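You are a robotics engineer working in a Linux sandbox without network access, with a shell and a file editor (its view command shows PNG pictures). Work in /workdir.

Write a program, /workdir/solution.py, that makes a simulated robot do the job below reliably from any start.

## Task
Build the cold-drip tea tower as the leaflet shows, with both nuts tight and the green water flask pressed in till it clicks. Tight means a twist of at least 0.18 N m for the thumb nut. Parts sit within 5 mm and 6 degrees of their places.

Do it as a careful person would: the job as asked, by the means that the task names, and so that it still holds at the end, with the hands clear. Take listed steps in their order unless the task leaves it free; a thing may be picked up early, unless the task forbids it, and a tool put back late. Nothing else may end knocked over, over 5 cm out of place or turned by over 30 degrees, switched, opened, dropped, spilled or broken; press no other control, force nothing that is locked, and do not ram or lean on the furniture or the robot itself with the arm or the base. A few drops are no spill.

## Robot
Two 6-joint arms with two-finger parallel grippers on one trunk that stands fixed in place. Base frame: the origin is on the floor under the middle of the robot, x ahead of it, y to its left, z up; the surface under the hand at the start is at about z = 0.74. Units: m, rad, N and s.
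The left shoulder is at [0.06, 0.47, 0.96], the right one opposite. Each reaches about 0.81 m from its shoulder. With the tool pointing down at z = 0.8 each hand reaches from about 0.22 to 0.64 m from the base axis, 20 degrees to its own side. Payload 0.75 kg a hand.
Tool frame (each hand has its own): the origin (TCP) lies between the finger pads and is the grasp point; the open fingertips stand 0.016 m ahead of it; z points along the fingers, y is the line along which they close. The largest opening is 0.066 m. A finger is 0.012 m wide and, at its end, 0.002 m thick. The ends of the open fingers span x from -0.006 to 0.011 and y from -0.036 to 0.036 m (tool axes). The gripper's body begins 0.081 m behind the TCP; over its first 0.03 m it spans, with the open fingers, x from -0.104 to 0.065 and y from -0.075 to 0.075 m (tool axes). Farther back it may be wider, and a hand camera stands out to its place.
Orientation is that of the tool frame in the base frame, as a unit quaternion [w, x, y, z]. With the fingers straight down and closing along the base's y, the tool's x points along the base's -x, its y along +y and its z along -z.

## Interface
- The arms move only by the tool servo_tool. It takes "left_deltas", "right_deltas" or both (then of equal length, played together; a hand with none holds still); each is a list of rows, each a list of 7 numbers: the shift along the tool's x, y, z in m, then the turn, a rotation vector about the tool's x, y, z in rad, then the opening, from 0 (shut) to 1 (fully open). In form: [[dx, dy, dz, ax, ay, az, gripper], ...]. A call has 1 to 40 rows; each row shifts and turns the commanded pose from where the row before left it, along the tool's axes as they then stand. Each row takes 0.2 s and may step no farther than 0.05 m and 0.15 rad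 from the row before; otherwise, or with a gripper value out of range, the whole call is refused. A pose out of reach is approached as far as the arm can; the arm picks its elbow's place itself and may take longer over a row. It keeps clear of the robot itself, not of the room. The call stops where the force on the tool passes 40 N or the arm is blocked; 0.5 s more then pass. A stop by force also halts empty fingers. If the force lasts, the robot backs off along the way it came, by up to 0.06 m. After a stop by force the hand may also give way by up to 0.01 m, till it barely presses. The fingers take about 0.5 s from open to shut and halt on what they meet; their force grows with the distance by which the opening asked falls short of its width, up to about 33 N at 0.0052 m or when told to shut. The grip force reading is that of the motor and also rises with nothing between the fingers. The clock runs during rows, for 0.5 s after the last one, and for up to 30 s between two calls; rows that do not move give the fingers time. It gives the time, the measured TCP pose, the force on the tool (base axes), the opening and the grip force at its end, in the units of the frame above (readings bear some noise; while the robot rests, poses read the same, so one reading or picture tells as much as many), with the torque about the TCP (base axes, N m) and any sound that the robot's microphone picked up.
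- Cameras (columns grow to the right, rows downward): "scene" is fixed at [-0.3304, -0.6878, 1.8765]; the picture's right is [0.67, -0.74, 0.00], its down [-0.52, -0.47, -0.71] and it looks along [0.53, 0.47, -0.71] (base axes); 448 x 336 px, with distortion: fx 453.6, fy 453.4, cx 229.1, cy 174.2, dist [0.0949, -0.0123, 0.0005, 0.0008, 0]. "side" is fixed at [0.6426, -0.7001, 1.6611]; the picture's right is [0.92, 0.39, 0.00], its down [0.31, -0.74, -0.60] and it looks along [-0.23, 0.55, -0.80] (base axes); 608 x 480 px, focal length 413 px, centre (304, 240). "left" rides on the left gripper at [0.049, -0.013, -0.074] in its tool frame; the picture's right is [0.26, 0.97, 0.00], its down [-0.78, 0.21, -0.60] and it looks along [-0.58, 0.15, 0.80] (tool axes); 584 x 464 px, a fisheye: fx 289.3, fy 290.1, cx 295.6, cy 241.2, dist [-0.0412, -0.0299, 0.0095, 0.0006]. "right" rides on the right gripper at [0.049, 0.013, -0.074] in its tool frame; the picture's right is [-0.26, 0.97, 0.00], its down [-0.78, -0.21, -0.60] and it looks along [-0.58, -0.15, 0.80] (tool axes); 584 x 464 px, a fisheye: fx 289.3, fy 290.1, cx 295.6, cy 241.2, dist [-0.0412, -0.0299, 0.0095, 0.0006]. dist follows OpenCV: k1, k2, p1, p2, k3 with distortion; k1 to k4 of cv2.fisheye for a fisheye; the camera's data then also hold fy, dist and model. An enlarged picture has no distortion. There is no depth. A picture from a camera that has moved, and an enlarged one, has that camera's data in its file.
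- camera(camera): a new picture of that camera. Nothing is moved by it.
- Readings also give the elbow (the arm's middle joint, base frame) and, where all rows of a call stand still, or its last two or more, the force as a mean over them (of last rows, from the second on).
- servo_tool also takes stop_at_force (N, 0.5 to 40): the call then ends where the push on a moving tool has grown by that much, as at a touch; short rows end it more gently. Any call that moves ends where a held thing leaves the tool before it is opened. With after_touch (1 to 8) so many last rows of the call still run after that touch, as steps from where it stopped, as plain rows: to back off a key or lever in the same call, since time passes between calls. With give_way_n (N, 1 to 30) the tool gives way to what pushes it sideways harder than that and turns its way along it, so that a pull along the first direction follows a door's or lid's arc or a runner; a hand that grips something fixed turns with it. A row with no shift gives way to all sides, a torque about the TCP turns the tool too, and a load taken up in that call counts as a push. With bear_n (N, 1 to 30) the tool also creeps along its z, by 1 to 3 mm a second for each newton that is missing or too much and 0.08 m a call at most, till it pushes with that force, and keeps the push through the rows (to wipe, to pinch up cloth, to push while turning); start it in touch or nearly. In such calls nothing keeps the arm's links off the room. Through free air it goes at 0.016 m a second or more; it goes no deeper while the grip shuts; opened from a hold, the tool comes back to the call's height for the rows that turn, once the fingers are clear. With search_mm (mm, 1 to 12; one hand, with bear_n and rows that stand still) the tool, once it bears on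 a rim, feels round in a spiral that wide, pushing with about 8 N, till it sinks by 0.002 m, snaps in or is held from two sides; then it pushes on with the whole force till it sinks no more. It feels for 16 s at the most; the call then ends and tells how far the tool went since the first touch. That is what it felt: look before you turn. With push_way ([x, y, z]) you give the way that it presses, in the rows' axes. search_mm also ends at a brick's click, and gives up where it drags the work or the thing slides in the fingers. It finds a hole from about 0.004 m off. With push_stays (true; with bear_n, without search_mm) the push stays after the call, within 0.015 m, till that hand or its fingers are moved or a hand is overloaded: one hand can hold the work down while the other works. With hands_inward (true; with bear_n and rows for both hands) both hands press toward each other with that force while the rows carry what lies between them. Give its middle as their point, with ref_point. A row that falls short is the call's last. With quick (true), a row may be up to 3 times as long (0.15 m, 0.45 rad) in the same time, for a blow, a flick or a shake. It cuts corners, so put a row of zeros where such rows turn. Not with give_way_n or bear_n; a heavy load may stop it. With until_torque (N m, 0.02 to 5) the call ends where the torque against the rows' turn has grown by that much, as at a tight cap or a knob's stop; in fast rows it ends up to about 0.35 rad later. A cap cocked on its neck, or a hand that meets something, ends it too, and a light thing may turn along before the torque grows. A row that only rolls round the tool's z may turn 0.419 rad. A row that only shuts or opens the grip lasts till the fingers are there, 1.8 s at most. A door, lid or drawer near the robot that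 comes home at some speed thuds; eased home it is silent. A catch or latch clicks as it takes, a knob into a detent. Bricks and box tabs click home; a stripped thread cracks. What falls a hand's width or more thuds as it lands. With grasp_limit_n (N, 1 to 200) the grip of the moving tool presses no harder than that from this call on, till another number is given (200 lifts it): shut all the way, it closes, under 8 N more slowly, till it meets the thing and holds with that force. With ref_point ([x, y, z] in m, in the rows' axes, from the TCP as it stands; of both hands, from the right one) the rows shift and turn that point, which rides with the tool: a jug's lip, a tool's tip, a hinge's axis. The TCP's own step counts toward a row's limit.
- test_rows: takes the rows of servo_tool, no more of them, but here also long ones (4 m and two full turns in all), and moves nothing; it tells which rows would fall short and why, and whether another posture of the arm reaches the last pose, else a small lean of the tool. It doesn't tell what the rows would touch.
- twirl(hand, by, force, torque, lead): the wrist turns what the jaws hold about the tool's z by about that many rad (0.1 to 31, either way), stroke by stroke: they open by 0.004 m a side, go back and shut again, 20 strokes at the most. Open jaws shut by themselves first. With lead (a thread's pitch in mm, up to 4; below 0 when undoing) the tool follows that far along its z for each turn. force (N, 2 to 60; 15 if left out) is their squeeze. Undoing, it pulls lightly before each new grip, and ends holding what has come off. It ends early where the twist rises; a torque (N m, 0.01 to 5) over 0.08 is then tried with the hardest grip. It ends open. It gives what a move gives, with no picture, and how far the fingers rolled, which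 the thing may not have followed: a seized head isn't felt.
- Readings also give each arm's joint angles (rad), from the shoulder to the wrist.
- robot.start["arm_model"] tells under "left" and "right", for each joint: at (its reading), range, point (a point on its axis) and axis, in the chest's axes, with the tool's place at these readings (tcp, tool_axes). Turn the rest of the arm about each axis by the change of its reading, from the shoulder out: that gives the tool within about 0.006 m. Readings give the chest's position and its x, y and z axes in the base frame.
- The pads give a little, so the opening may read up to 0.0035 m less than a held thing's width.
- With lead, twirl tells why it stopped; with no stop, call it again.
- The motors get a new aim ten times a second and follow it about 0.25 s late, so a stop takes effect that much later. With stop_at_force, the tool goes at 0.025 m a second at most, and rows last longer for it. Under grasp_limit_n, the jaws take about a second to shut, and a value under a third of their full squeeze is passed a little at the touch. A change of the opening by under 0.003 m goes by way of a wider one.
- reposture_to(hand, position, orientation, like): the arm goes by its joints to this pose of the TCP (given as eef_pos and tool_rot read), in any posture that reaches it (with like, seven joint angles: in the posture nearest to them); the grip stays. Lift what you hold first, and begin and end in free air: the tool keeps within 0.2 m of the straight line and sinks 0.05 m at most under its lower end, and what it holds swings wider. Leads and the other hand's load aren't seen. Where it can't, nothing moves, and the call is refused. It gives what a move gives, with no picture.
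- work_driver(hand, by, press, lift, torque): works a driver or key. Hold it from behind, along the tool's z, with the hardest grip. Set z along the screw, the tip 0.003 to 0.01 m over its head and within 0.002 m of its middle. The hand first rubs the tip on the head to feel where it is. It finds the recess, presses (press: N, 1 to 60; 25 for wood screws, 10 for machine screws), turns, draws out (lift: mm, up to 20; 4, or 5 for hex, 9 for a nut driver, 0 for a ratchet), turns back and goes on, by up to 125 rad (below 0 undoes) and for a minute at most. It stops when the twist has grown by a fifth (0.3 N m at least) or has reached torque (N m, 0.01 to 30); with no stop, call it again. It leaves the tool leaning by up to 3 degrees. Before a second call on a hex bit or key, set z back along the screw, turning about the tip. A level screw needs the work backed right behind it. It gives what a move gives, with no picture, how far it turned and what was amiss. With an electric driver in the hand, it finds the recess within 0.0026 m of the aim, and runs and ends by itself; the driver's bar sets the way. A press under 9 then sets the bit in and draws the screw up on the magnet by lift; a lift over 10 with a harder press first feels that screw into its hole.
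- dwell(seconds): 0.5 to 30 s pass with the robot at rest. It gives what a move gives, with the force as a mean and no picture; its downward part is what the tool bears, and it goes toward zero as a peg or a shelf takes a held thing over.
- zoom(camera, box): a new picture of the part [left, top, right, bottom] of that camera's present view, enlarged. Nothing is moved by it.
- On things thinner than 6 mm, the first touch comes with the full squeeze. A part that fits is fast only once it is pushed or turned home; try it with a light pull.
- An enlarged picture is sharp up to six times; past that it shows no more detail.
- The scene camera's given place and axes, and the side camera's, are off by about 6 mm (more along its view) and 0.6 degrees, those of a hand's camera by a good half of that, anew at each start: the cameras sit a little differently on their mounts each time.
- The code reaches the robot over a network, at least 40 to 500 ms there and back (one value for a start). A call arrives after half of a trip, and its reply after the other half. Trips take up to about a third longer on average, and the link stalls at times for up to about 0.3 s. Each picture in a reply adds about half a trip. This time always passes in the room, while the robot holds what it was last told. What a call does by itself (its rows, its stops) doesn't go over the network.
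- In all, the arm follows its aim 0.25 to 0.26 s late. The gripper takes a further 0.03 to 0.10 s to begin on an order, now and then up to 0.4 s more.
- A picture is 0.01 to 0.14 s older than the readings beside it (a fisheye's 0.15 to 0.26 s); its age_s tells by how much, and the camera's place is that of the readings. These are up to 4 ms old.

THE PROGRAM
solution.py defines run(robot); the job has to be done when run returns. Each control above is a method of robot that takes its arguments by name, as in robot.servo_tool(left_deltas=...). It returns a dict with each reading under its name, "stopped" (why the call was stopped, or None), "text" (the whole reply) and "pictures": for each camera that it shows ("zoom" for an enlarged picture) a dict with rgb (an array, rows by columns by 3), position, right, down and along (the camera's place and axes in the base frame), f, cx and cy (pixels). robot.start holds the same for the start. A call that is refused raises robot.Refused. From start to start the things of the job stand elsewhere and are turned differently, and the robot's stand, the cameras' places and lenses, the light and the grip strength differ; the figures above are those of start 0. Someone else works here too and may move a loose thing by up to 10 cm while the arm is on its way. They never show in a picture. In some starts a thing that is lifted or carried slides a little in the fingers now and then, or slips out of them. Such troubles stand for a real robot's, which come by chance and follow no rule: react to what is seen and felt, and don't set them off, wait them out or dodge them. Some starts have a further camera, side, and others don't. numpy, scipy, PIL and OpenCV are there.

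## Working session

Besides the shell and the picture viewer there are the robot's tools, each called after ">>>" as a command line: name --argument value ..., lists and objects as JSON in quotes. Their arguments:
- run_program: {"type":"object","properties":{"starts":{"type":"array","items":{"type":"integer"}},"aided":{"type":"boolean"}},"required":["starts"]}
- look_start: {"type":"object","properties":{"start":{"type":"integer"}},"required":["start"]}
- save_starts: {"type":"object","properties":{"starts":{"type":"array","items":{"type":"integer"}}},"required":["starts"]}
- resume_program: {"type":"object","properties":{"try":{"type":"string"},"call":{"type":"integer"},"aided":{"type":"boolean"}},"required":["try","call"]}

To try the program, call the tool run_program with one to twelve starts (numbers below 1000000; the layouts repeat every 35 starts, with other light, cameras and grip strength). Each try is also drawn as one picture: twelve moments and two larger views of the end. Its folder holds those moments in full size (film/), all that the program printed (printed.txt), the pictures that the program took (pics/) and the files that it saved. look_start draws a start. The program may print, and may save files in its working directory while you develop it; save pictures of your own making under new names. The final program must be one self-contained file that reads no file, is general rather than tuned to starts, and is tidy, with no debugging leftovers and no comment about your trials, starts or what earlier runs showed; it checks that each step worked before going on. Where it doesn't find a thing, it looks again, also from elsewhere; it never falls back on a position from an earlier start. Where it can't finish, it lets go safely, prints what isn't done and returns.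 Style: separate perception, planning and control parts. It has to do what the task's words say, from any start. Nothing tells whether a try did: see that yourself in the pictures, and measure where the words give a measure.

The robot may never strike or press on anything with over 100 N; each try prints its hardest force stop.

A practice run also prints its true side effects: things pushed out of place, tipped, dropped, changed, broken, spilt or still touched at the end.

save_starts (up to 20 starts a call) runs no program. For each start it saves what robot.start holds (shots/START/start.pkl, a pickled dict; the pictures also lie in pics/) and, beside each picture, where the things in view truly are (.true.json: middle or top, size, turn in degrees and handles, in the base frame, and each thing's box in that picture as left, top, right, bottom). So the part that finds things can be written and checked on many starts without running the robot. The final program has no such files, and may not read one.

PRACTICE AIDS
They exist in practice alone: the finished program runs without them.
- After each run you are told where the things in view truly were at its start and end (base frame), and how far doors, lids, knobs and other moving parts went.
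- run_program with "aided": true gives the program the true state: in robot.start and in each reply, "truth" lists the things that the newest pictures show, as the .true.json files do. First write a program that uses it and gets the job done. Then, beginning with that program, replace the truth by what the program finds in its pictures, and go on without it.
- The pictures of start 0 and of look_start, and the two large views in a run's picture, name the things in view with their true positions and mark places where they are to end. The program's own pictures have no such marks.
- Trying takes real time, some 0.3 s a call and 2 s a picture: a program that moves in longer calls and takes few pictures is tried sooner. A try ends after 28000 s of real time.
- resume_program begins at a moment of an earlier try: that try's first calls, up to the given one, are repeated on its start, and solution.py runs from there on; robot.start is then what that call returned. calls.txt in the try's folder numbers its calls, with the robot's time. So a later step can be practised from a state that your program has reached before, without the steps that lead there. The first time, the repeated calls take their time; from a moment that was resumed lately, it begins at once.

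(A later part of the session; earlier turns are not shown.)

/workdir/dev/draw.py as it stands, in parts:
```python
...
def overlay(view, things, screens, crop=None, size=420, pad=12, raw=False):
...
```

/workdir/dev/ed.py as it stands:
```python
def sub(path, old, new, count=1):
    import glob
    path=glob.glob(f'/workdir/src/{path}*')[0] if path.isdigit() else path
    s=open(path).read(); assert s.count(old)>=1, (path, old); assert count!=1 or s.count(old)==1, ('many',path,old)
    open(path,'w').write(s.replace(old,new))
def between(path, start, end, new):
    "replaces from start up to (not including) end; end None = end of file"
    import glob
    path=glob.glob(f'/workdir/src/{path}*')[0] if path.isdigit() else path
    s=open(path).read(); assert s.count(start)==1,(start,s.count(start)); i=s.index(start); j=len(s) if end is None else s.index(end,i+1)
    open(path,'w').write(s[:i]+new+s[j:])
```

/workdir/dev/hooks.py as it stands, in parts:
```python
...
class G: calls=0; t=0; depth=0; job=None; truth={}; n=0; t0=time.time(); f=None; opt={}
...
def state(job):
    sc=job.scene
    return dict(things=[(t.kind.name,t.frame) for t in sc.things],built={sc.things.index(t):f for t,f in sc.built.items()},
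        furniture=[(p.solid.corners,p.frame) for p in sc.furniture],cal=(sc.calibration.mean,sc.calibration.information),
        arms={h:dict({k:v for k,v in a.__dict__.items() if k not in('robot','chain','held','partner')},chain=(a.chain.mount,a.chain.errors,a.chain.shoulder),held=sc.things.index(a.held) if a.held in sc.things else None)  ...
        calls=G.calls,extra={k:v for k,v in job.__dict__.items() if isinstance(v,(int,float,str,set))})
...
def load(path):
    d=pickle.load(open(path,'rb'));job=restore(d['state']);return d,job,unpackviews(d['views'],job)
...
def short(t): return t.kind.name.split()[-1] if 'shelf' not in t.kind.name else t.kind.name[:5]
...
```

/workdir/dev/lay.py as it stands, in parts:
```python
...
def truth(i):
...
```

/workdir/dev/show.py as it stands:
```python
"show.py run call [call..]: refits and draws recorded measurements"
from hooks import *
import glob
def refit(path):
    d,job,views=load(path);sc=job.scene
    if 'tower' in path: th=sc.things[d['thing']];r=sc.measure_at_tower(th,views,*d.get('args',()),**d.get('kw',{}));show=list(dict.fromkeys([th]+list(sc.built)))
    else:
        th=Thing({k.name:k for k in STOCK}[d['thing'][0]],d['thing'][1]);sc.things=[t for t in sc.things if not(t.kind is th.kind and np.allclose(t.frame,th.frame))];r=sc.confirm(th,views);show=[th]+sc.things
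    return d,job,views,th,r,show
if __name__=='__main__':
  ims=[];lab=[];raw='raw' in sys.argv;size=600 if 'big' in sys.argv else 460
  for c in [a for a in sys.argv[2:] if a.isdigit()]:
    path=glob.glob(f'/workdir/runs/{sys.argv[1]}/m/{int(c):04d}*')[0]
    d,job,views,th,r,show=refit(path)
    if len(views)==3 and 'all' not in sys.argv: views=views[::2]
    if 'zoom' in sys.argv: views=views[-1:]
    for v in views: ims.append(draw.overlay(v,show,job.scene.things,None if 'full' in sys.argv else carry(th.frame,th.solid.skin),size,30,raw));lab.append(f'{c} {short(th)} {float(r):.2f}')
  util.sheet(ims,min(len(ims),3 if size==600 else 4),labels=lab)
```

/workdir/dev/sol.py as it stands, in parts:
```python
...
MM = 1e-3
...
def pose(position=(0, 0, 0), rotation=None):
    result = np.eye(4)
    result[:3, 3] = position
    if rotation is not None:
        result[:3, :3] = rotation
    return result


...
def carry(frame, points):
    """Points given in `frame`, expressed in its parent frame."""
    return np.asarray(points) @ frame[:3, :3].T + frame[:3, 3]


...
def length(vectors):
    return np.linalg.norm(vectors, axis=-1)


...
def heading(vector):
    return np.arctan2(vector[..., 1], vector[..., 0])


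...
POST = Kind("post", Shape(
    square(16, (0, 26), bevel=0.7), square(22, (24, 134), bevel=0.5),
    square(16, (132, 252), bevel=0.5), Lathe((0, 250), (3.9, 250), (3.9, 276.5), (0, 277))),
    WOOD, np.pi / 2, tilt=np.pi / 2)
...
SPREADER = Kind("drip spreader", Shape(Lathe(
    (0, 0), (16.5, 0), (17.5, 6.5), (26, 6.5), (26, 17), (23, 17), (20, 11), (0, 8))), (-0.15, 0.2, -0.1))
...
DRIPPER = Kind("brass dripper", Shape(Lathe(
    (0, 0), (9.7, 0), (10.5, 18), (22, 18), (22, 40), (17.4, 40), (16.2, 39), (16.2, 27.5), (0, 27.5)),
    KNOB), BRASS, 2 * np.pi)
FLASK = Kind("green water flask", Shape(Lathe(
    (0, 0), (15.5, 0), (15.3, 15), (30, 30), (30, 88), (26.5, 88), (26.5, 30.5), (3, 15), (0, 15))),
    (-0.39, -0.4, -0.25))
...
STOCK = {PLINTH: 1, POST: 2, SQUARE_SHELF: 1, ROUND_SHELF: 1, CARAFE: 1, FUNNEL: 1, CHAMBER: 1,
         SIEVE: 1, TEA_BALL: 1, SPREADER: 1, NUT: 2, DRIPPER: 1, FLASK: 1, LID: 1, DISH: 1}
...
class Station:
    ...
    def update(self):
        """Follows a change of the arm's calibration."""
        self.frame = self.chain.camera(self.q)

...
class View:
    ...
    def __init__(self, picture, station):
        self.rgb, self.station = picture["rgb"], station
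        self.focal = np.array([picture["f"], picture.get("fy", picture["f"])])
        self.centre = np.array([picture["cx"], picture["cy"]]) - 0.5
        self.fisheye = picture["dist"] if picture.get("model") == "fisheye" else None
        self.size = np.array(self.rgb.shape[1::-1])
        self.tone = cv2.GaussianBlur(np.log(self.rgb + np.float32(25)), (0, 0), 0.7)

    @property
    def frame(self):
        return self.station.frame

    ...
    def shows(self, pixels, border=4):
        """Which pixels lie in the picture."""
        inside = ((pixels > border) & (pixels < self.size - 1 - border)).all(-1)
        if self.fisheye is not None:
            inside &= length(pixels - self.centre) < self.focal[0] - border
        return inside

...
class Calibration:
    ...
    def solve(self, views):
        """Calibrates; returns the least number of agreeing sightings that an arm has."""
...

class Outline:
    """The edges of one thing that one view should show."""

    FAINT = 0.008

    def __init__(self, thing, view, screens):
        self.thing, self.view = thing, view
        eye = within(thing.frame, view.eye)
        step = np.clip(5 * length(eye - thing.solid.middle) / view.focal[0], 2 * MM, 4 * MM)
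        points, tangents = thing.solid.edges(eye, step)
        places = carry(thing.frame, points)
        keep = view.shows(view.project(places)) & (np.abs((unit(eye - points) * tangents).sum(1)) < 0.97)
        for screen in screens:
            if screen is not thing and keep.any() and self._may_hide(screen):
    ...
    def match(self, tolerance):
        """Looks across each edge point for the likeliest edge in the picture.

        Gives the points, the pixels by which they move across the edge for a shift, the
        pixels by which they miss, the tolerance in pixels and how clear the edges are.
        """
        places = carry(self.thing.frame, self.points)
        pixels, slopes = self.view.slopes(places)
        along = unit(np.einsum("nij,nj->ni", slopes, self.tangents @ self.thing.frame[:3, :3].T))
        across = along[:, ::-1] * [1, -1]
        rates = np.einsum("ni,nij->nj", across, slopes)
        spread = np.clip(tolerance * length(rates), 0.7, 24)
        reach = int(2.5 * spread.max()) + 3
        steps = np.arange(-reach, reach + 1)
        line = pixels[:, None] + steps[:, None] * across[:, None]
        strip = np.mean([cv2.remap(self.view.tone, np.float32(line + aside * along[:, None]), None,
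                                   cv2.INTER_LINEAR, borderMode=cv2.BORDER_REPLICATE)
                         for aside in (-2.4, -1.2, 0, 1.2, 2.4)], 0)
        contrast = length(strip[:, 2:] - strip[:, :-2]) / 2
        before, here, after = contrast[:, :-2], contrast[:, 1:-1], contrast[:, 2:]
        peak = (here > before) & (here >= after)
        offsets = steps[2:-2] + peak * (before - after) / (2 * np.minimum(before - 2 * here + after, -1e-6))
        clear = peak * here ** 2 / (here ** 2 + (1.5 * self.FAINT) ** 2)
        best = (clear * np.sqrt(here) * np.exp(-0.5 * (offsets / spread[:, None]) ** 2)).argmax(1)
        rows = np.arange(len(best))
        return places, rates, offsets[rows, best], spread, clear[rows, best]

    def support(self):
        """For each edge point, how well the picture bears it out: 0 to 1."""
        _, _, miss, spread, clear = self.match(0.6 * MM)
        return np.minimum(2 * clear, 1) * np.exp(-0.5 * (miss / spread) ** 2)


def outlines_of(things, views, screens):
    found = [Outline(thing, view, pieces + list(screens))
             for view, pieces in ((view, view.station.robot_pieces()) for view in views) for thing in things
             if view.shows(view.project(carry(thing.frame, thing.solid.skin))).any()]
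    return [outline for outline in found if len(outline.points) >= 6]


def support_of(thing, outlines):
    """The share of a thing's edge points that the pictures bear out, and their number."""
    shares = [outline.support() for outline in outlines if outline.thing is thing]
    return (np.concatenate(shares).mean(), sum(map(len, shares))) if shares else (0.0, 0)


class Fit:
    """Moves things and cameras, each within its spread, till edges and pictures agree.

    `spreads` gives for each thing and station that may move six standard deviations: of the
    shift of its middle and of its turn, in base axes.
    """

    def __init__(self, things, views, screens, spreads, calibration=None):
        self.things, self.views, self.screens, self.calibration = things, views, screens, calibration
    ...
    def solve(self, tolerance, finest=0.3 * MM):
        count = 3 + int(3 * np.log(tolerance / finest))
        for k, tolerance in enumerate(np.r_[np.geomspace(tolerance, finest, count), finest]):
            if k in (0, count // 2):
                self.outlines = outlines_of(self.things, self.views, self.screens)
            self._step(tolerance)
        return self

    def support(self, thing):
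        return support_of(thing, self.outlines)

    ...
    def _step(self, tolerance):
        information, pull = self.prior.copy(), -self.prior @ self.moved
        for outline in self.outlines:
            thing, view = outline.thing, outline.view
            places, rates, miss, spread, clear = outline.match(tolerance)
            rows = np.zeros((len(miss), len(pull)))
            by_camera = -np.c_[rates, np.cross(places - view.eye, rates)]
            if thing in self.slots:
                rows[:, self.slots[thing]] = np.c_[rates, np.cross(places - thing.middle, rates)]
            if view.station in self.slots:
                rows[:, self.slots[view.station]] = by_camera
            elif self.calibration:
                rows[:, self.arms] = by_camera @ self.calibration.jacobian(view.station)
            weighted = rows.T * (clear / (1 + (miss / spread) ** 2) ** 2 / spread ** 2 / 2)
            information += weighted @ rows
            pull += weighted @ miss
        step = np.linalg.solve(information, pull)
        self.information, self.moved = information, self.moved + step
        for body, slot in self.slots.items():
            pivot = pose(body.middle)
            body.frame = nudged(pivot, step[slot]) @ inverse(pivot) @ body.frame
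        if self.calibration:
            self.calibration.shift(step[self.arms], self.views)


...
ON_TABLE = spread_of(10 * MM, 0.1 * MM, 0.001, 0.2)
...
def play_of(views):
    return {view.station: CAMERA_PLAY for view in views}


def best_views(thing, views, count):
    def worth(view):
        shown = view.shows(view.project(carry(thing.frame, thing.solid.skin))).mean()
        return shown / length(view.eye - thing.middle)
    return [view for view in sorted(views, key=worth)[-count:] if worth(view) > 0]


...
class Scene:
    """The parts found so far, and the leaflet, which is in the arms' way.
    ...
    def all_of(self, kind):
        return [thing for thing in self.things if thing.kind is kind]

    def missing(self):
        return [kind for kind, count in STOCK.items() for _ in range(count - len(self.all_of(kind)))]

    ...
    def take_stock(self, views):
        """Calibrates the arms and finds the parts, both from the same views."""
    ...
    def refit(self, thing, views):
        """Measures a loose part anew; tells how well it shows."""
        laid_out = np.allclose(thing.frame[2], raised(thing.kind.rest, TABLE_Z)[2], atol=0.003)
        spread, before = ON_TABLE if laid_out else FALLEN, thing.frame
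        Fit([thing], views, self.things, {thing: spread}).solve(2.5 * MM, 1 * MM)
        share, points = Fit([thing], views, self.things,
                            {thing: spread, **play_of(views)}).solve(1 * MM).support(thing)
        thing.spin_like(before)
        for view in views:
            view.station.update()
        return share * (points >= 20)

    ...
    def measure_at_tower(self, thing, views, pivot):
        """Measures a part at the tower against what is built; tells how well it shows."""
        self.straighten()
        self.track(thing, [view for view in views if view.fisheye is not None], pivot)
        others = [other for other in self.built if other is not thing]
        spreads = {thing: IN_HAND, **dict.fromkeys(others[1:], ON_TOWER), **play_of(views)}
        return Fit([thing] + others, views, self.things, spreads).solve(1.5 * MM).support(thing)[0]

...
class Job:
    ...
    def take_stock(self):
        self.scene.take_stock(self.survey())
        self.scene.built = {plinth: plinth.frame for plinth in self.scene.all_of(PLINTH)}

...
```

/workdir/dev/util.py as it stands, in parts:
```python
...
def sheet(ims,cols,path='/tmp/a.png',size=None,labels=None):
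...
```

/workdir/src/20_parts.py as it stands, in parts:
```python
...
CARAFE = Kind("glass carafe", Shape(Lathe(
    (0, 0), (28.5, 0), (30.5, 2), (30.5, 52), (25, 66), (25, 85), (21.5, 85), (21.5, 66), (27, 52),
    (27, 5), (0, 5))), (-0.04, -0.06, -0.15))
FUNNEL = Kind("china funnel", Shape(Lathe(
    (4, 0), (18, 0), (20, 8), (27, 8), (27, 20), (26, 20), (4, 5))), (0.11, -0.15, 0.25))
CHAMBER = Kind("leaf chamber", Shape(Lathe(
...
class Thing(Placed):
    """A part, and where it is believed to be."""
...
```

```bash
cd /workdir; ls runs; for r in runs/0{10,12,15,17,22,23}*; do echo $r $(ls $r/m | sed 's/.pkl//' | tr '\n' ' '); done; ./lg 023 1292 | grep -vE "nudge|travel|repos|lower" | cut -c1-190; cat dev/draw.py dev/util.py dev/old.py
```

```text
002_start0
003_start0
004_start0
004_start16
004_start6
005_start18
006_start12
006_start17
007_start2
007_start6
008_start6
009_start0
009_start6
010_start12
011_start12
011_start3
011_start9
012_start12
013_start0
014_start12
014_start3
014_start9
015_start12
016_start12
017_start12
018_start12
019_start12
020_start12
021_start12
022_start12
023_start12
runs/010_start12 0050_stock 0052_confirm_post
runs/012_start12 0052_confirm_post 0065_tower_post 0073_tower_post 0092_tower_post 0099_tower_post 0101_confirm_post 0116_tower_post 0124_tower_post 0146_tower_post 0153_tower_post 0158_confirm_carafe 0170_tower_carafe 0177_tower_carafe 0199_tower_carafe 0206_tower_carafe 0208_confirm_funnel 0221_tower_funnel 0226_tower_funnel 0238_tower_funnel 0245_tower_funnel 0249_confirm_squar 0264_tower_squar 0269_tower_squar 0302_tower_squar 0307_tower_squar 0312_tower_squar 0325_tower_squar 0330_tower_squar 0337_tower_squar 0366_tower_squar 0371_tower_squar 0376_tower_squar 0386_tower_squar
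runs/015_start12 0250_confirm_squar 0268_tower_squar 0278_tower_squar 0308_tower_squar 0316_tower_squar 0318_confirm_chamber
runs/017_start12 0343_confirm_chamber 0359_tower_chamber 0367_tower_chamber 0385_tower_chamber 0393_tower_chamber 0395_confirm_sieve 0409_tower_sieve 0415_tower_sieve 0438_tower_sieve 0446_tower_sieve 0448_confirm_ball 0463_tower_ball 0473_tower_ball 0480_confirm_spreader 0494_tower_spreader 0500_tower_spreader 0506_tower_spreader 0519_tower_spreader 0527_tower_spreader 0529_confirm_round 0543_tower_round 0549_tower_round 0555_tower_round 0561_tower_round 0575_tower_round 0583_tower_round
runs/022_start12 0979_tower_nut
runs/023_start12 0982_confirm_nut 0996_tower_nut 1003_tower_nut 1012_tower_nut 1020_tower_nut 1296_confirm_dripper 1320_search 1322_confirm_dripper 1337_tower_dripper 1343_tower_dripper 1349_tower_dripper 1367_tower_dripper 1375_tower_dripper 1377_confirm_flask 1392_tower_flask 1400_tower_flask 1415_tower_flask 1436_tower_flask 1444_tower_flask 1446_confirm_lid
1292 1612 CHECKPOINT STEP brass dripper real 905 cpu 11
1292 1612 plan r c0.6 t50 at [384 -421 779] q[-0.2 0.4 2.6 -1 -0.8 0.1] > r c0.5 t50 at [476 -44 1033] q[1 0.4 1.4 -0.8 0.8 1] True
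1296 1619 confirm dripper True [0.68, 243.0] [0.7 1.3 -0 -0 -0.1 32] [388.9 -416.3 760]
1301 1624 gap r (0, 200) 43.0
1304 1627 TEXT servo_tool stopped in row 3 (right hand): the held thing left the tool; the commanded pose is now the measured one ['stopped in row 3 (right hand): the held thing left the too
1305 1628 gap r (0.064,) 64.3
1320 1654 search [('dripper', array([391.3, -407.7, 760]), 0)]
1320 1654 plan r c0.1 t-50 at [395 -416 774] q[-0.2 0.7 1.9 0.6 1.3 0.5] > r c0.6 t-50 at [472 -42 1028] q[1 0.5 1.2 -0.9 1.1 -1.9] True
1322 1662 confirm dripper True [0.68, 198.0] [0.9 -0.5 0 0.1 0.1 -70.4] [392.2 -408.2 760]
1326 1667 gap r (0, 200) 43.1
1337 1691 measure dripper [0.73, 456.0] change [-0.4 -0.9 0.8 -6.7 -15.8 -77.5] off seat [-1.6 1.6 30.8 -29.9 6.6 -80.1] true [472 -46 1044] y-106.0 t1
1343 1695 measure dripper [0.76, 478.0] change [0.1 -0.9 0.4 -10.6 5.5 -90.9] off seat [-0.1 -1.8 19.3 -9.4 13.2 -94.4] true [474 -50 1033] y-102.0 t1
1349 1699 measure dripper [0.76, 483.0] change [0.3 -1.1 0 -3.5 -2.8 -5.3] off seat [0.7 -1 19.3 2.2 -1.8 2.2] true [474 -50 1033] y-96.0 t1
1367 1712 measure dripper [0.77, 548.0] change [-0.4 -0.4 -0.1 1.3 8.8 2.5] off seat [-0.1 -0.2 -1 15.5 -17.2 1.5] true [474 -50 1012] y-96.0 t1
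1369 1715 gap r (0.064,) 64.1
1375 1718 measure dripper [0.75, 495.0] change [-0.5 -0.4 -0.8 -17.1 11.2 -14] off seat [-0 -0.6 -1.7 -1.7 -6.1 -12.5] true [473 -50 1012] y-96.0 t0
1375 1718 CHECKPOINT STEP green water flask real 1085 cpu 25
1375 1718 plan r c0.4 t40 at [664 -420 817] q[-0.1 0.8 1.3 0.8 0.8 -1.5] > r c0.2 t40 at [478 -45 1096] q[0.8 0.4 1.1 -0 1 -0] True
1377 1727 confirm flask True [0.95, 212.0] [-0.5 1.2 -0.1 0.1 0.1 0] [666.2 -416.5 784]
1383 1732 gap r (0, 200) 59.1
1392 1750 measure flask [0.85, 426.0] change [0.1 -0.9 0.9 -10.7 -5.5 0.2] off seat [-0.9 1.3 42.2 -8.6 -1.3 -0] true [478 -49 1103] y-155.0 t0
1400 1755 measure flask [0.85, 494.0] change [-0.1 -0.5 -0.1 -3.3 -1.9 -0.2] off seat [-0.3 -0.5 20 -1.4 -4.4 -0] true [478 -51 1081] y-155.0 t0
1411 1765 TEXT servo_tool None ['heard: snap']
1415 1766 measure flask [0.85, 432.0] change [-0.3 -0.1 -0.3 0 1.8 0.1] off seat [0.2 -0.1 2 20.2 -20.7 0] true [477 -52 1064] y-155.0 t2
1436 1782 measure flask [0.85, 417.0] change [-2 -2.1 0 -39.3 46.8 1.1] off seat [-3.4 -1.4 2.8 71.3 -39.6 0] true [474 -55 1065] y-155.0 t5
1438 1785 gap r (0.066,) 65.9
1444 1788 measure flask [0.72, 419.0] change [-2.1 -2.3 0 -70.9 83.8 1.6] off seat [-4.8 -4 2.9 0.3 44.2 -0] true [485 -51 1063] y-154.0 t1
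1444 1788 CHECKPOINT STEP walnut lid real 1264 cpu 32
1444 1788 plan r c0.5 t50 at [524 -443 772] q[-0.3 0.8 1.6 0.9 1.2 -2.4] > r c0.2 t50 at [476 -47 1132] q[0.8 0.3 1.2 -0 0.8 -0] True
1446 1795 confirm lid False [0.41, 167.0] [0 0 0 0 0 0] [525 -436.6 753.4]
1447 1796 TEXT servo_tool stopped in row 1 (right hand): the held thing left the tool; the commanded pose is now the measured one ['stopped in row 1 (right hand): the held thing left the too
1447 1796 SETBACK set_gap stopped in row 1 (right hand): the held thing left the tool; the commanded pose is now the measured one
1447 1796 Traceback (most recent call last):
 File "/workdir/dev/sol.py", line 2213, in do
 self.hands.take(thing, take)
 ~~~~~~~~~~~~~~~^^^^^^^^^^^^^
 File "/workdir/dev/sol.py", line 1952, in take
 raise Setback(f"the {thing.kind.name} is no longer where it was")
sol.Setback: the walnut lid is no longer where it was

During handling of the above exception, another exception occurred:

Traceback (most recent call last):
 File "/workdir/dev/hooks.py", line 112, in run
 try: body(job) if body else job.run()
 ~~~~^^^^^
 File "solution.py", line 9, in body
 job.run()
 ~~~~~~~^^
 File "/workdir/dev/sol.py", line 2232, in run
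 self.do(step)
 ~~~~~~~^^^^^^
 File "/workdir/dev/hooks.py", line 34, in f
 try: r=old(*a,**k)
 ~~~^^^^^^^^
 File "/workdir/dev/sol.py", line 2225, in do
 self.recover(thing, take)
 ~~~~~~~~~~~~^^^^^^^^^^^^^
 File "/workdir/dev/sol.py", line 2204, in recover
 arm.set_gap(opening_for(stance.grasp.width))
 ~~~~~~~~~~~^^^^^^^^^^^^^^^^^^^^^^^^^^^^^^^^^
 File "/workdir/dev/hooks.py", line 34, in f
 try: r=old(*a,**k)
 ~~~^^^^^^^^
 File "/workdir/dev/sol.py", line 1796, in set_gap
 self.send([], rest=1, grasp_limit_n=force)
 ~~~~~~~~~^^^^^^^^^^^^^^^^^^^^^^^^^^^^^^^^^
 File "/workdir/dev/sol.py", line 1753, in send
 self._check(self.robot.servo_tool(**{f"{self.side}_deltas": rows[first:first + 40]}, **options))
 ~~~~~~~~~~~^^^^^^^^^^^^^^^^^^^^^^^^^^^^^^^^^^^^^^^^^^^^^^^^^^^^^^^^^^^^^^^^^^^^^^^^^^^^^^^^^^^^^
 File "/workdir/dev/sol.py", line 1699, in _check
 raise Setback(trouble)
sol.Setback: stopped in row 1 (right hand): the held thing left the tool; the commanded pose is now the measured one

1447 1796 CHECKPOINT END real 1285 cpu 32
import numpy as np, cv2
import sol as S
from sol import *
def overlay(view, things, screens, crop=None, size=420, pad=12, raw=False):
    outs=outlines_of(things,[view],screens)
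    pts=[(view.project(carry(o.thing.frame,o.points)),o.support()) for o in outs]
    H,W=view.rgb.shape[:2]
    if crop is None: c=np.array([W/2,H/2]);r=W/2
    else:
        P=view.project(crop);lo=np.clip(P.min(0),0,[W,H]);hi=np.clip(P.max(0),0,[W,H]);c=(lo+hi)/2;r=(hi-lo).max()/2+pad
    k=size/(2*r);M=np.array([[k,0,size/2-k*c[0]],[0,k,size/2-k*c[1]]])
    im=cv2.warpAffine(view.rgb,M,(size,size),flags=cv2.INTER_CUBIC)
    im=(255*(im/255.)**.7).astype(np.uint8)
    if not raw:
      for P,s in pts:
        for p,v in zip(P@M[:,:2].T+M[:,2],s):
            cv2.circle(im,(int(p[0]*8),int(p[1]*8)),7,(0,255,0) if v>.5 else (255,0,0),-1,cv2.LINE_AA,3)
    return im
import numpy as np, cv2
def sheet(ims,cols,path='/tmp/a.png',size=None,labels=None):
    if size: ims=[cv2.resize(i,(size,int(size*i.shape[0]/i.shape[1])),interpolation=cv2.INTER_AREA) for i in ims]
    h=max(i.shape[0] for i in ims);w=max(i.shape[1] for i in ims);rows=-(-len(ims)//cols)
    W=np.zeros((rows*h,cols*w,3),np.uint8)
    for k,i in enumerate(ims):
        y,x=k//cols*h,k%cols*w
        W[y:y+i.shape[0],x:x+i.shape[1]]=i if i.ndim==3 else i[...,None]
        if labels: cv2.putText(W,str(labels[k]),(x+3,y+14),0,.45,(255,255,0),1)
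    cv2.imwrite(path,W[...,::-1])
def plot(panels,path='/tmp/a.png',w=1800,h=130):
    ims=[]
    for name,series in panels:
        im=np.full((h,w,3),255,np.uint8);lo=min(np.nanmin(s) for s in series);hi=max(np.nanmax(s) for s in series)+1e-9
        Y=lambda v:h-4-(np.asarray(v)-lo)/(hi-lo)*(h-8)
        cv2.line(im,(0,int(Y(0))),(w,int(Y(0))),(200,200,200));im[-1]=0
        for s,c in zip(series,[(0,0,0),(0,0,255),(0,160,0),(255,0,0),(200,0,200),(0,160,200)]):
            cv2.polylines(im,[np.int32(np.c_[np.linspace(0,w-1,len(s)),Y(s)]*8)],False,c,1,cv2.LINE_AA,3)
        cv2.putText(im,f'{name} {lo:.3g}..{hi:.3g}',(3,12),0,.45,(120,0,0));ims.append(im)
    cv2.imwrite(path,np.vstack(ims))
"loads the early data sets into the real classes"
import pickle,sol as S,numpy as np,lib0 as L0
from sol import *
np.set_printoptions(precision=2,suppress=True,linewidth=170)
def chains(start):
    out={}
    for h in SIDES:
        M=inverse(L0.getT(start,h))@L0.camT(start['pictures'][h]);M[:3,3]=[.0485,-.0129*SIDES[h],-.074]
        out[h]=Chain(h,L0.shoulder(h),M)
        out[h].off=start['pictures'][h]['position']-(L0.getT(start,h)@M)[:3,3]
    return out
def mkview(ch,pic,flip=False,gap=.066,other=None):
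    return View(pic,(ch,ch.motor_joints(pose(-ch.off)@L0.camT(pic)@inverse(ch.mount),flip),gap),other)
def load(run):
    d=pickle.load(open(f'/workdir/runs/{run}/log.pkl','rb'));C=chains(d['start'])
    for e in d['log']:
        oh='left' if e['h']=='right' else 'right';o=(C[oh],L0.getq(e['r'],oh),.066)
        fl=L0.getq(e['r'],e['h'])[4]<0
        e['view']=mkview(C[e['h']],e['pic'],fl,other=o)
        if 'zoom' in e: e['zview']=mkview(C[e['h']],e['zoom'],fl,other=o)
    return d,C
```

```bash
cd /workdir; cat > /tmp/s1.py <<'EOF'
from hooks import *
import glob,show
def grain(v):
    t=cv2.blur(v.tone,(1,5));c=length(t[:,2:]-t[:,:-2])/2
    m=v.shows(np.dstack(np.meshgrid(*map(np.arange,v.size))),8)[:,1:-1]
    return np.median(c[m])
def sup(outs,th,k,floor):
    s=[]
    for o in outs:
        if o.thing is th:
            _,_,miss,spread,clear=o.match(.6*MM)
            here=.012*np.sqrt(clear/(1-clear+1e-9));g=max(k*grain(o.view),floor)
            s.append(here**4/(here**4+g**4)*np.exp(-.5*(miss/spread)**2))
    return np.concatenate(s).mean() if s else 0
for p in sorted(glob.glob('runs/0[12][2573]_start12/m/*confirm*')):
    d,job,views=load(p);sc=job.scene
    th=Thing({k.name:k for k in STOCK}[d['thing'][0]],d['thing'][1]);sc.things=[t for t in sc.things if not(t.kind is th.kind and np.allclose(t.frame,th.frame))]
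    f0=th.frame;res=[]
    for sh in [(0,0)]+[(.07*np.cos(a),.07*np.sin(a)) for a in np.arange(6)]+[(.025*np.cos(a),.025*np.sin(a)) for a in np.arange(4)*1.6]:
        th.frame=pose((*sh,0))@f0
        Fit([th],views,sc.things,{th:ON_TABLE}).solve(2.5*MM,MM)
        fit=Fit([th],views,sc.things,{th:ON_TABLE,**play_of(views)}).solve(MM)
        s,n=fit.support(th)
        if n>20 and (not res or length(th.frame[:3,3]-f0[:3,3])>.008): res.append([s,sup(fit.outlines,th,2,.006),sup(fit.outlines,th,3,.008)])
        for v in views: v.station.update()
    res=np.array(res)*100
    print(p[5:8],p[19:-4],f'grain {grain(views[0]):.4f}','true',res[0],'false max',res[1:].max(0),'med',np.median(res[1:],0))
for p in sorted(glob.glob('runs/0[12][2573]_start12/m/*tower*'))[::4]:
    d,job,views,th,r,_=show.refit(p);outs=outlines_of([th],views,job.scene.things)
    print(p[5:8],p[19:-4],[f'{grain(v):.4f}' for v in views],f'{r:.2f} {sup(outs,th,2,.006):.2f} {sup(outs,th,3,.008):.2f}')
EOF
./p /tmp/s1.py
```

```text
012 0052_confirm_post grain 0.0099 true [87.6 87.6 87.4] false max [80.2 74.1 71.6] med [49.9 35.7 31.4]
012 0101_confirm_post grain 0.0087 true [92.5 92.5 92.2] false max [80.2 75.4 72.9] med [41.7 29.8 23.1]
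012 0158_confirm_carafe grain 0.0070 true [93.1 85.7 78.6] false max [40.7 24.  20.6] med [29.4 14.6  7.8]
012 0208_confirm_funnel grain 0.0091 true [78.7 78.7 78.5] false max [50.2 26.5 22.3] med [31.9 10.2  7.5]
012 0249_confirm_squar grain 0.0094 true [78.9 78.9 78.8] false max [53.3 42.6 40.8] med [36.7 24.6 22.2]
015 0250_confirm_squar grain 0.0096 true [78.5 78.4 78.3] false max [54.8 42.  40.1] med [38.4 23.8 21.5]
015 0318_confirm_chamber grain 0.0081 true [95.  93.7 91.8] false max [36.3 22.9 18.3] med [30.5 13.6  8.8]
017 0343_confirm_chamber grain 0.0084 true [94.3 92.6 90.4] false max [39.9 26.7 21. ] med [33.6 16.3 11.3]
017 0395_confirm_sieve grain 0.0080 true [80.5 80.  79. ] false max [52.1 33.  19.3] med [30.8 13.8  9.2]
017 0448_confirm_ball grain 0.0099 true [97.9 97.8 97.7] false max [49.1 18.9 15.4] med [30.9 13.2  8.5]
017 0480_confirm_spreader grain 0.0087 true [94.9 94.7 93.9] false max [42.6 26.  17.9] med [37.1 13.8  8.2]
017 0529_confirm_round grain 0.0088 true [86.6 86.6 86.5] false max [69.  57.7 56.8] med [45.9 30.1 22.6]
023 0982_confirm_nut grain 0.0101 true [87.9 87.5 86.4] false max [57.1 30.6 22.8] med [44.8 21.7 16.6]
023 1296_confirm_dripper grain 0.0073 true [77.3 76.1 75. ] false max [50.7 27.3 21.9] med [25.2 14.9 11.7]
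023 1322_confirm_dripper grain 0.0059 true [75.  74.8 74.5] false max [38.2 23.6 17.6] med [23.  12.6  6. ]
023 1377_confirm_flask grain 0.0080 true [95.8 95.8 95.7] false max [57.4 19.7 15. ] med [27.7 11.3  7.8]
023 1446_confirm_lid grain 0.0087 true [42.4 26.9 22.2] false max [45.2 26.1 22.4] med [27.  13.3 11.7]Traceback (most recent call last):
  File "/tmp/s1.py", line 29, in <module>
    d,job,views,th,r,_=show.refit(p);outs=outlines_of([th],views,job.scene.things)
                       ~~~~~~~~~~^^^
  File "/workdir/dev/show.py", line 6, in refit
    if 'tower' in path: th=sc.things[d['thing']];r=sc.measure_at_tower(th,views,*d.get('args',()),**d.get('kw',{}));show=list(dict.fromkeys([th]+list(sc.built)))
                                                   ~~~~~~~~~~~~~~~~~~~^^^^^^^^^^^^^^^^^^^^^^^^^^^^^^^^^^^^^^^^^^^^^
TypeError: Scene.measure_at_tower() missing 1 required positional argument: 'pivot'
```

```bash
cd /workdir; cat > /tmp/e.py <<'EOF'
from ed import *
sub('30','''np.float32(25)), (0, 0), 0.7)
''','''np.float32(25)), (0, 0), 0.7)
        rows = cv2.blur(self.tone, (1, 5))[::4]
        self.grain = max(np.median(length(rows[:, 2:] - rows[:, :-2])) / 2, 0.003)
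''')
sub('35','''    FAINT = 0.008

''','')
sub('35','''the tolerance in pixels and how clear the edges are.''','''the tolerance in pixels and the edges' contrast.''')
sub('35','''        clear = peak * here ** 2 / (here ** 2 + (1.5 * self.FAINT) ** 2)
        best = (clear * np.sqrt(here) * np.exp''','''        here = here * peak
        best = (clearness(here) * np.sqrt(here) * np.exp''')
sub('35','spread, clear[rows, best]','spread, here[rows, best]')
sub('35','''        _, _, miss, spread, clear = self.match(0.6 * MM)
        return np.minimum(2 * clear, 1) * np.exp(-0.5 * (miss / spread) ** 2)''','''        _, _, miss, spread, contrast = self.match(0.6 * MM)
        odds = (contrast / (2.3 * self.view.grain)) ** 4
        return odds / (1 + odds) * np.exp(-0.5 * (miss / spread) ** 2)''')
sub('35','places, rates, miss, spread, clear = outline','places, rates, miss, spread, contrast = outline')
sub('35','(clear / (1 +','(clearness(contrast) / (1 +')
sub('35','class Outline:','''def clearness(contrast):
    return contrast ** 2 / (contrast ** 2 + 0.012 ** 2)


class Outline:''')
sub('20','(4, 0), (18, 0), (20, 8), (27, 8), (27, 20), (26, 20), (4, 5)','(4, 0), (20, 0), (21, 8), (27, 8), (27, 20), (26, 20), (4, 7)')
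sub('20','(28.5, 0), (30.5, 2)','(27.5, 0), (30.5, 2)')
EOF
./p /tmp/e.py; cat > /tmp/s1.py <<'EOF'
from hooks import *
import glob,show
def sup(outs,th):
    outs=[o for o in outs if o.thing is th]
    s=np.concatenate([o.support() for o in outs]);w=1-np.vstack([o.tangents for o in outs])**2
    return [s.mean(),*(s@w/w.sum(0))]
for p in sorted(glob.glob('runs/0[12][2573]_start12/m/*confirm*')):
    d,job,views=load(p);sc=job.scene
    th=Thing({k.name:k for k in STOCK}[d['thing'][0]],d['thing'][1]);sc.things=[t for t in sc.things if not(t.kind is th.kind and np.allclose(t.frame,th.frame))]
    f0=th.frame;res=[];ax=f0[:2,2] if th.kind is POST else f0[:2,0]
    for sh in [(0,0)]+[(.07*np.cos(a),.07*np.sin(a)) for a in np.arange(6)]+[(.025*np.cos(a),.025*np.sin(a)) for a in np.arange(4)*1.6]+[ax*k for k in(-.05,-.02,.02,.05)]:
        th.frame=pose((*sh,0))@f0
        Fit([th],views,sc.things,{th:ON_TABLE}).solve(2.5*MM,MM)
        fit=Fit([th],views,sc.things,{th:ON_TABLE,**play_of(views)}).solve(MM)
        s,n=fit.support(th)
        if n>20 and (not res or length(th.frame[:3,3]-f0[:3,3])>.008): res.append(sup(fit.outlines,th))
        for v in views: v.station.update()
    res=np.array(res)*100
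    print(p[5:8],p[19:-4],f'grain {views[0].grain:.4f}','true',res[0].round(),'false max',res[1:,0].max().round(),res[1:,1:].min(1).max().round())
for p in sorted(glob.glob('runs/0[12][73]_start12/m/*tower*'))[::3]:
    d,job,views,th,r,_=show.refit(p);outs=outlines_of([th],views,job.scene.things)
    print(p[5:8],p[19:-4],[f'{v.grain:.4f}' for v in views],f'{r:.2f}',np.array(sup(outs,th))*100)
EOF
./p /tmp/s1.py
```

```text
012 0052_confirm_post grain 0.0095 true [88. 87. 88. 84.] false max 75.0 36.0
012 0101_confirm_post grain 0.0087 true [92. 93. 94. 69.] false max 78.0 40.0
012 0158_confirm_carafe grain 0.0073 true [83. 84. 82. 82.] false max 22.0 20.0
012 0208_confirm_funnel grain 0.0088 true [88. 93. 85. 88.] false max 28.0 25.0
012 0249_confirm_squar grain 0.0091 true [79. 71. 83. 79.] false max 52.0 38.0
015 0250_confirm_squar grain 0.0093 true [78. 71. 83. 79.] false max 50.0 34.0
015 0318_confirm_chamber grain 0.0083 true [93. 92. 95. 93.] false max 21.0 19.0
017 0343_confirm_chamber grain 0.0085 true [92. 90. 92. 93.] false max 25.0 24.0
017 0395_confirm_sieve grain 0.0081 true [80. 81. 80. 79.] false max 28.0 22.0
017 0448_confirm_ball grain 0.0095 true [98. 99. 98. 97.] false max 18.0 15.0
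017 0480_confirm_spreader grain 0.0086 true [95. 95. 94. 95.] false max 23.0 23.0
017 0529_confirm_round grain 0.0088 true [87. 72. 91. 87.] false max 58.0 20.0
023 0982_confirm_nut grain 0.0095 true [87. 84. 87. 90.] false max 40.0 39.0
023 1296_confirm_dripper grain 0.0073 true [76. 78. 74. 75.] false max 25.0 25.0
023 1322_confirm_dripper grain 0.0062 true [75. 75. 73. 76.] false max 25.0 23.0
023 1377_confirm_flask grain 0.0079 true [96. 97. 95. 95.] false max 17.0 12.0
023 1446_confirm_lid grain 0.0084 true [26. 25. 28. 24.] false max 26.0 25.0
017 0359_tower_chamber ['0.0124', '0.0124', '0.0079'] 0.90 [90.2 89.4 89.7 91.3]
017 0393_tower_chamber ['0.0121', '0.0123', '0.0082'] 0.83 [83.  79.6 82.4 86.4]
017 0438_tower_sieve ['0.0125', '0.0106', '0.0044'] 0.87 [87.  88.3 86.3 86.8]
017 0473_tower_ball ['0.0134', '0.0119', '0.0078'] 0.76 [75.8 79.1 75.7 73.1]
017 0506_tower_spreader ['0.0103', '0.0118', '0.0087'] 0.93 [93.  92.6 93.3 93. ]
017 0543_tower_round ['0.0116', '0.0112', '0.0098'] 0.86 [85.9 79.9 88.4 85.9]
017 0561_tower_round ['0.0115', '0.0115', '0.0107'] 0.84 [84.1 75.7 87.4 84.4]
023 0996_tower_nut ['0.0119', '0.0127', '0.0067'] 0.87 [87.2 84.3 88.8 88.4]
023 1020_tower_nut ['0.0110', '0.0126', '0.0088'] 0.89 [88.9 89.3 88.8 88.6]
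023 1349_tower_dripper ['0.0111', '0.0106', '0.0070'] 0.88 [87.6 87.4 86.7 88.2]
023 1392_tower_flask ['0.0094', '0.0104', '0.0083'] 0.85 [84.6 84.5 82.2 86.7]
023 1436_tower_flask ['0.0104', '0.0100', '0.0059'] 0.85 [85.1 84.5 83.4 87.2]
```

```bash
cd /workdir; cat > /tmp/e.py <<'EOF'
from ed import *
between('35','def support_of','class Fit:','''def support_of(thing, outlines):
    """The share of a thing's edges that the pictures bear out.

    It is reckoned for the edges across each of the thing's axes, and the least one counts.
    """
    outlines = [outline for outline in outlines if outline.thing is thing]
    if sum(len(outline.points) for outline in outlines) < 20:
        return 0.0
    across = 1.001 - np.vstack([outline.tangents for outline in outlines]) ** 2
    return (np.concatenate([outline.support() for outline in outlines]) @ across / across.sum(0)).min()


''')
sub('40','''        share, points = Fit([thing], views, self.things,
                            {thing: spread, **play_of(views)}).solve(1 * MM).support(thing)''','''        share = Fit([thing], views, self.things, {thing: spread, **play_of(views)}).solve(1 * MM).support(thing)''')
sub('40','return share * (points >= 20)','return share')
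sub('40','.support(thing)[0]','.support(thing)',0)
EOF
./p /tmp/e.py; ls runs/*/m/*stock*; cat > /tmp/s2.py <<'EOF'
from hooks import *
import glob,lay,resource
old=Scene.refit
def rf(s,t,v):
    r=old(s,t,v);L.append(f'{short(t)}:{r:.2f}');return r
Scene.refit=rf
for p in sys.argv[1:]:
    d,job,views=load(p);sc=job.scene;L=[];t0=time.time();sc.take_stock(views)
    print(p,f'{time.time()-t0:.0f}s',resource.getrusage(0).ru_maxrss//1000,'MB',*L,'missing',[k.name for k in sc.missing()])
    T=lay.truth(int(p.split('start')[1].split('/')[0])%35)
    t=sc.all_of(DRIPPER)[0];print('  dripper yaw',np.degrees(heading(t.frame[:3,0])),[x['yaw'] for x in T if 'dripper' in x['name']])
EOF
./p /tmp/s2.py runs/01[034]*/m/*stock*
```

```text
runs/010_start12/m/0050_stock.pkl
runs/010_start12/m/0050_stock.pkl 40s 591 MB squar:0.79 post:0.56 post:0.49 lid:0.65 ball:0.95 dish:0.44 funnel:0.71 sieve:0.60 plinth:0.62 chamber:0.53 nut:0.57 carafe:0.75 dripper:0.48 nut:0.59 round:0.67 flask:0.58 spreader:0.52 dish:0.43 missing ['tiny dish']
  dripper yaw -63.62261850161585 [11.0]
```

```bash
cd /workdir; cat > /tmp/s3.py <<'EOF'
from hooks import *
d,job,views=load('runs/010_start12/m/0050_stock.pkl');sc=job.scene;sc.take_stock(views)
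G.job=job;pickle.dump(dict(state=state(job),views=d['views']),open('/tmp/stock12.pkl','wb'))
ims=[];lab=[]
for t in sc.things:
    vs=best_views(t,views,6);r=sc.refit(t,vs);print(short(t),round(r,2),[f'{support_of(t,outlines_of([t],[v],sc.things)):.2f}/{v.grain*1e3:.0f}/{length(v.eye-t.middle):.2f}' for v in vs])
    if t.kind in(POST,SPREADER,FLASK,DRIPPER):
        for v in vs[::2]: ims.append(draw.overlay(v,[t],sc.things,carry(t.frame,t.solid.skin),320))
util.sheet(ims,5)
EOF
./p /tmp/s3.py
```

```text
squar 0.79 ['0.70/12/0.37', '0.73/9/0.41', '0.82/9/0.39', '0.71/10/0.34', '0.71/12/0.32', '0.68/9/0.31']
post 0.67 ['0.71/10/0.31', '0.55/12/0.41', '0.62/12/0.38', '0.69/10/0.35', '0.62/11/0.34', '0.57/11/0.31']
post 0.63 ['0.64/10/0.44', '0.58/12/0.42', '0.48/10/0.41', '0.73/10/0.33', '0.61/11/0.32', '0.62/11/0.31']
lid 0.65 ['0.00/10/0.41', '0.58/9/0.39', '0.57/9/0.39', '0.54/9/0.39', '0.81/9/0.35', '0.46/10/0.31']
ball 0.95 ['0.91/10/0.39', '0.87/12/0.38', '0.94/10/0.38', '0.93/10/0.35', '0.96/9/0.33', '0.00/9/0.30']
funnel 0.71 ['0.64/11/0.42', '0.72/11/0.41', '0.58/10/0.39', '0.69/11/0.37', '0.56/10/0.31', '0.83/10/0.35']
sieve 0.63 ['0.50/10/0.42', '0.62/11/0.42', '0.52/10/0.36', '0.63/11/0.36', '0.65/10/0.35', '0.62/10/0.32']
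plinth 0.64 ['0.68/11/0.37', '0.61/10/0.37', '0.55/9/0.36', '0.68/10/0.36', '0.46/12/0.33', '0.52/12/0.31']
chamber 0.6 ['0.00/11/0.49', '0.00/12/0.46', '0.55/10/0.39', '0.61/10/0.35', '0.57/10/0.35', '0.51/11/0.32']
nut 0.58 ['0.54/10/0.43', '0.62/11/0.39', '0.53/12/0.39', '0.59/10/0.35', '0.59/12/0.33', '0.49/11/0.31']
carafe 0.8 ['0.84/10/0.40', '0.86/9/0.40', '0.72/11/0.36', '0.64/10/0.35', '0.73/11/0.32', '0.79/10/0.27']
dripper 0.48 ['0.41/12/0.40', '0.26/9/0.36', '0.39/10/0.39', '0.55/9/0.40', '0.51/9/0.40', '0.51/9/0.33']
nut 0.62 ['0.63/10/0.40', '0.50/11/0.37', '0.52/12/0.36', '0.00/12/0.33', '0.74/10/0.31', '0.69/11/0.31']
round 0.7 ['0.67/9/0.49', '0.65/9/0.48', '0.59/12/0.47', '0.67/9/0.47', '0.00/10/0.41', '0.58/9/0.39']
flask 0.59 ['0.00/10/0.42', '0.49/9/0.45', '0.61/9/0.40', '0.62/9/0.40', '0.54/10/0.37', '0.43/9/0.36']
spreader 0.52 ['0.00/9/0.53', '0.00/9/0.51', '0.49/9/0.42', '0.48/9/0.38', '0.56/9/0.38', '0.48/10/0.37']
```

View /tmp/a.png

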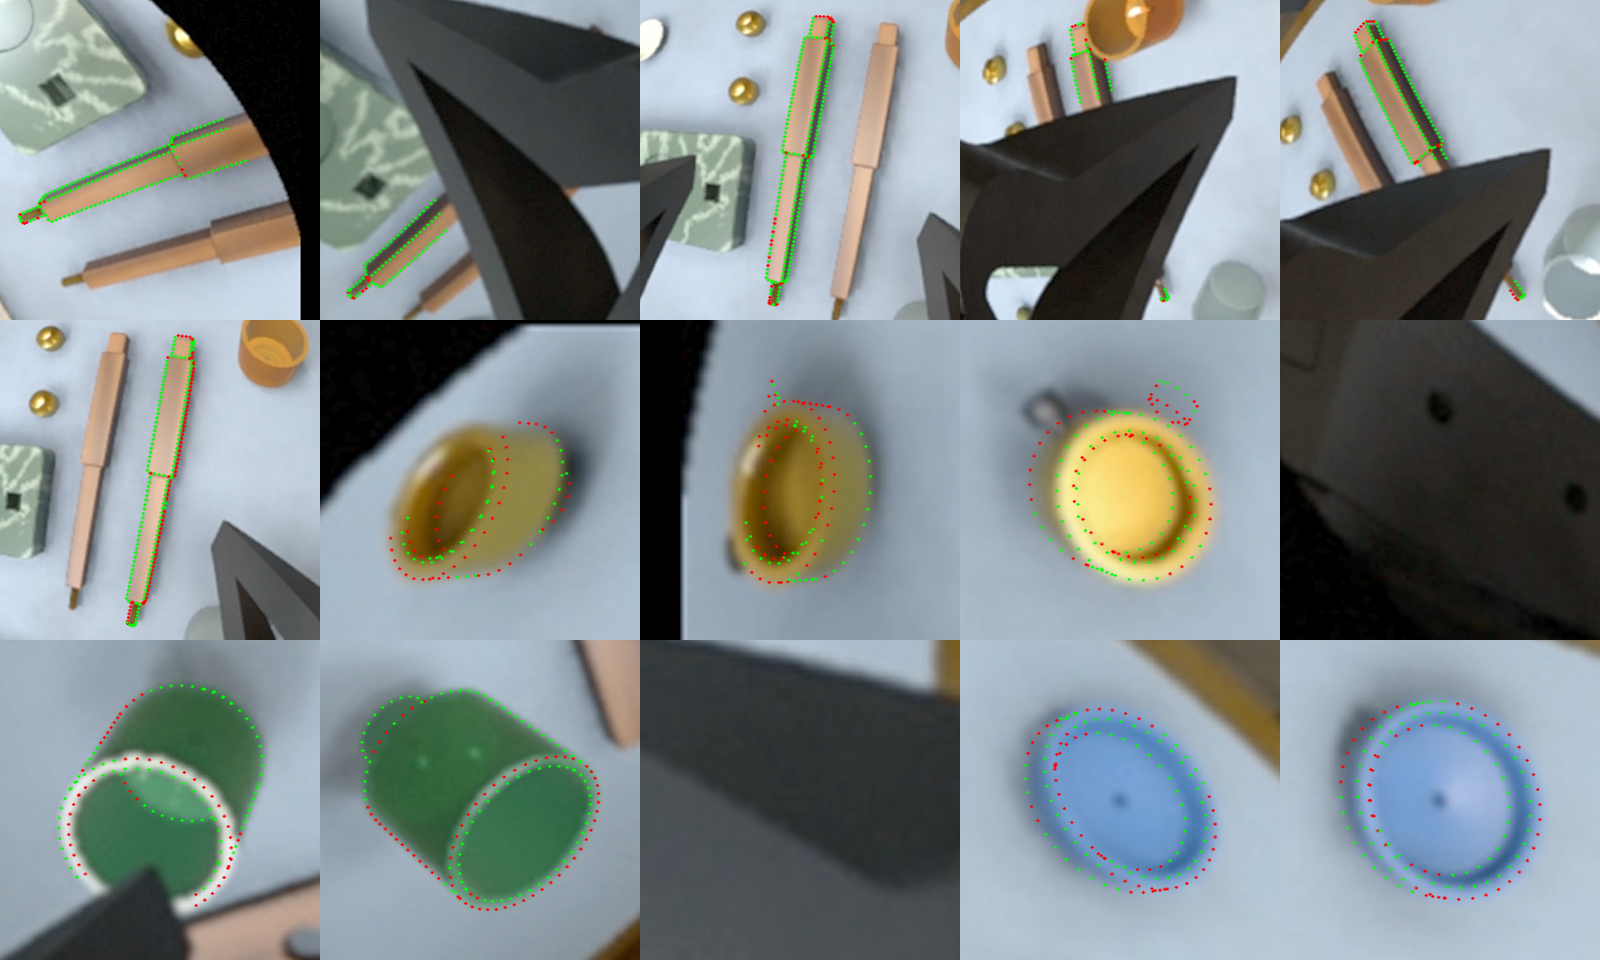

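```bash
cd /workdir; ./p dev/show.py 023_start12 1296 1322 1337 1375 big
```

```text
(no output)
```

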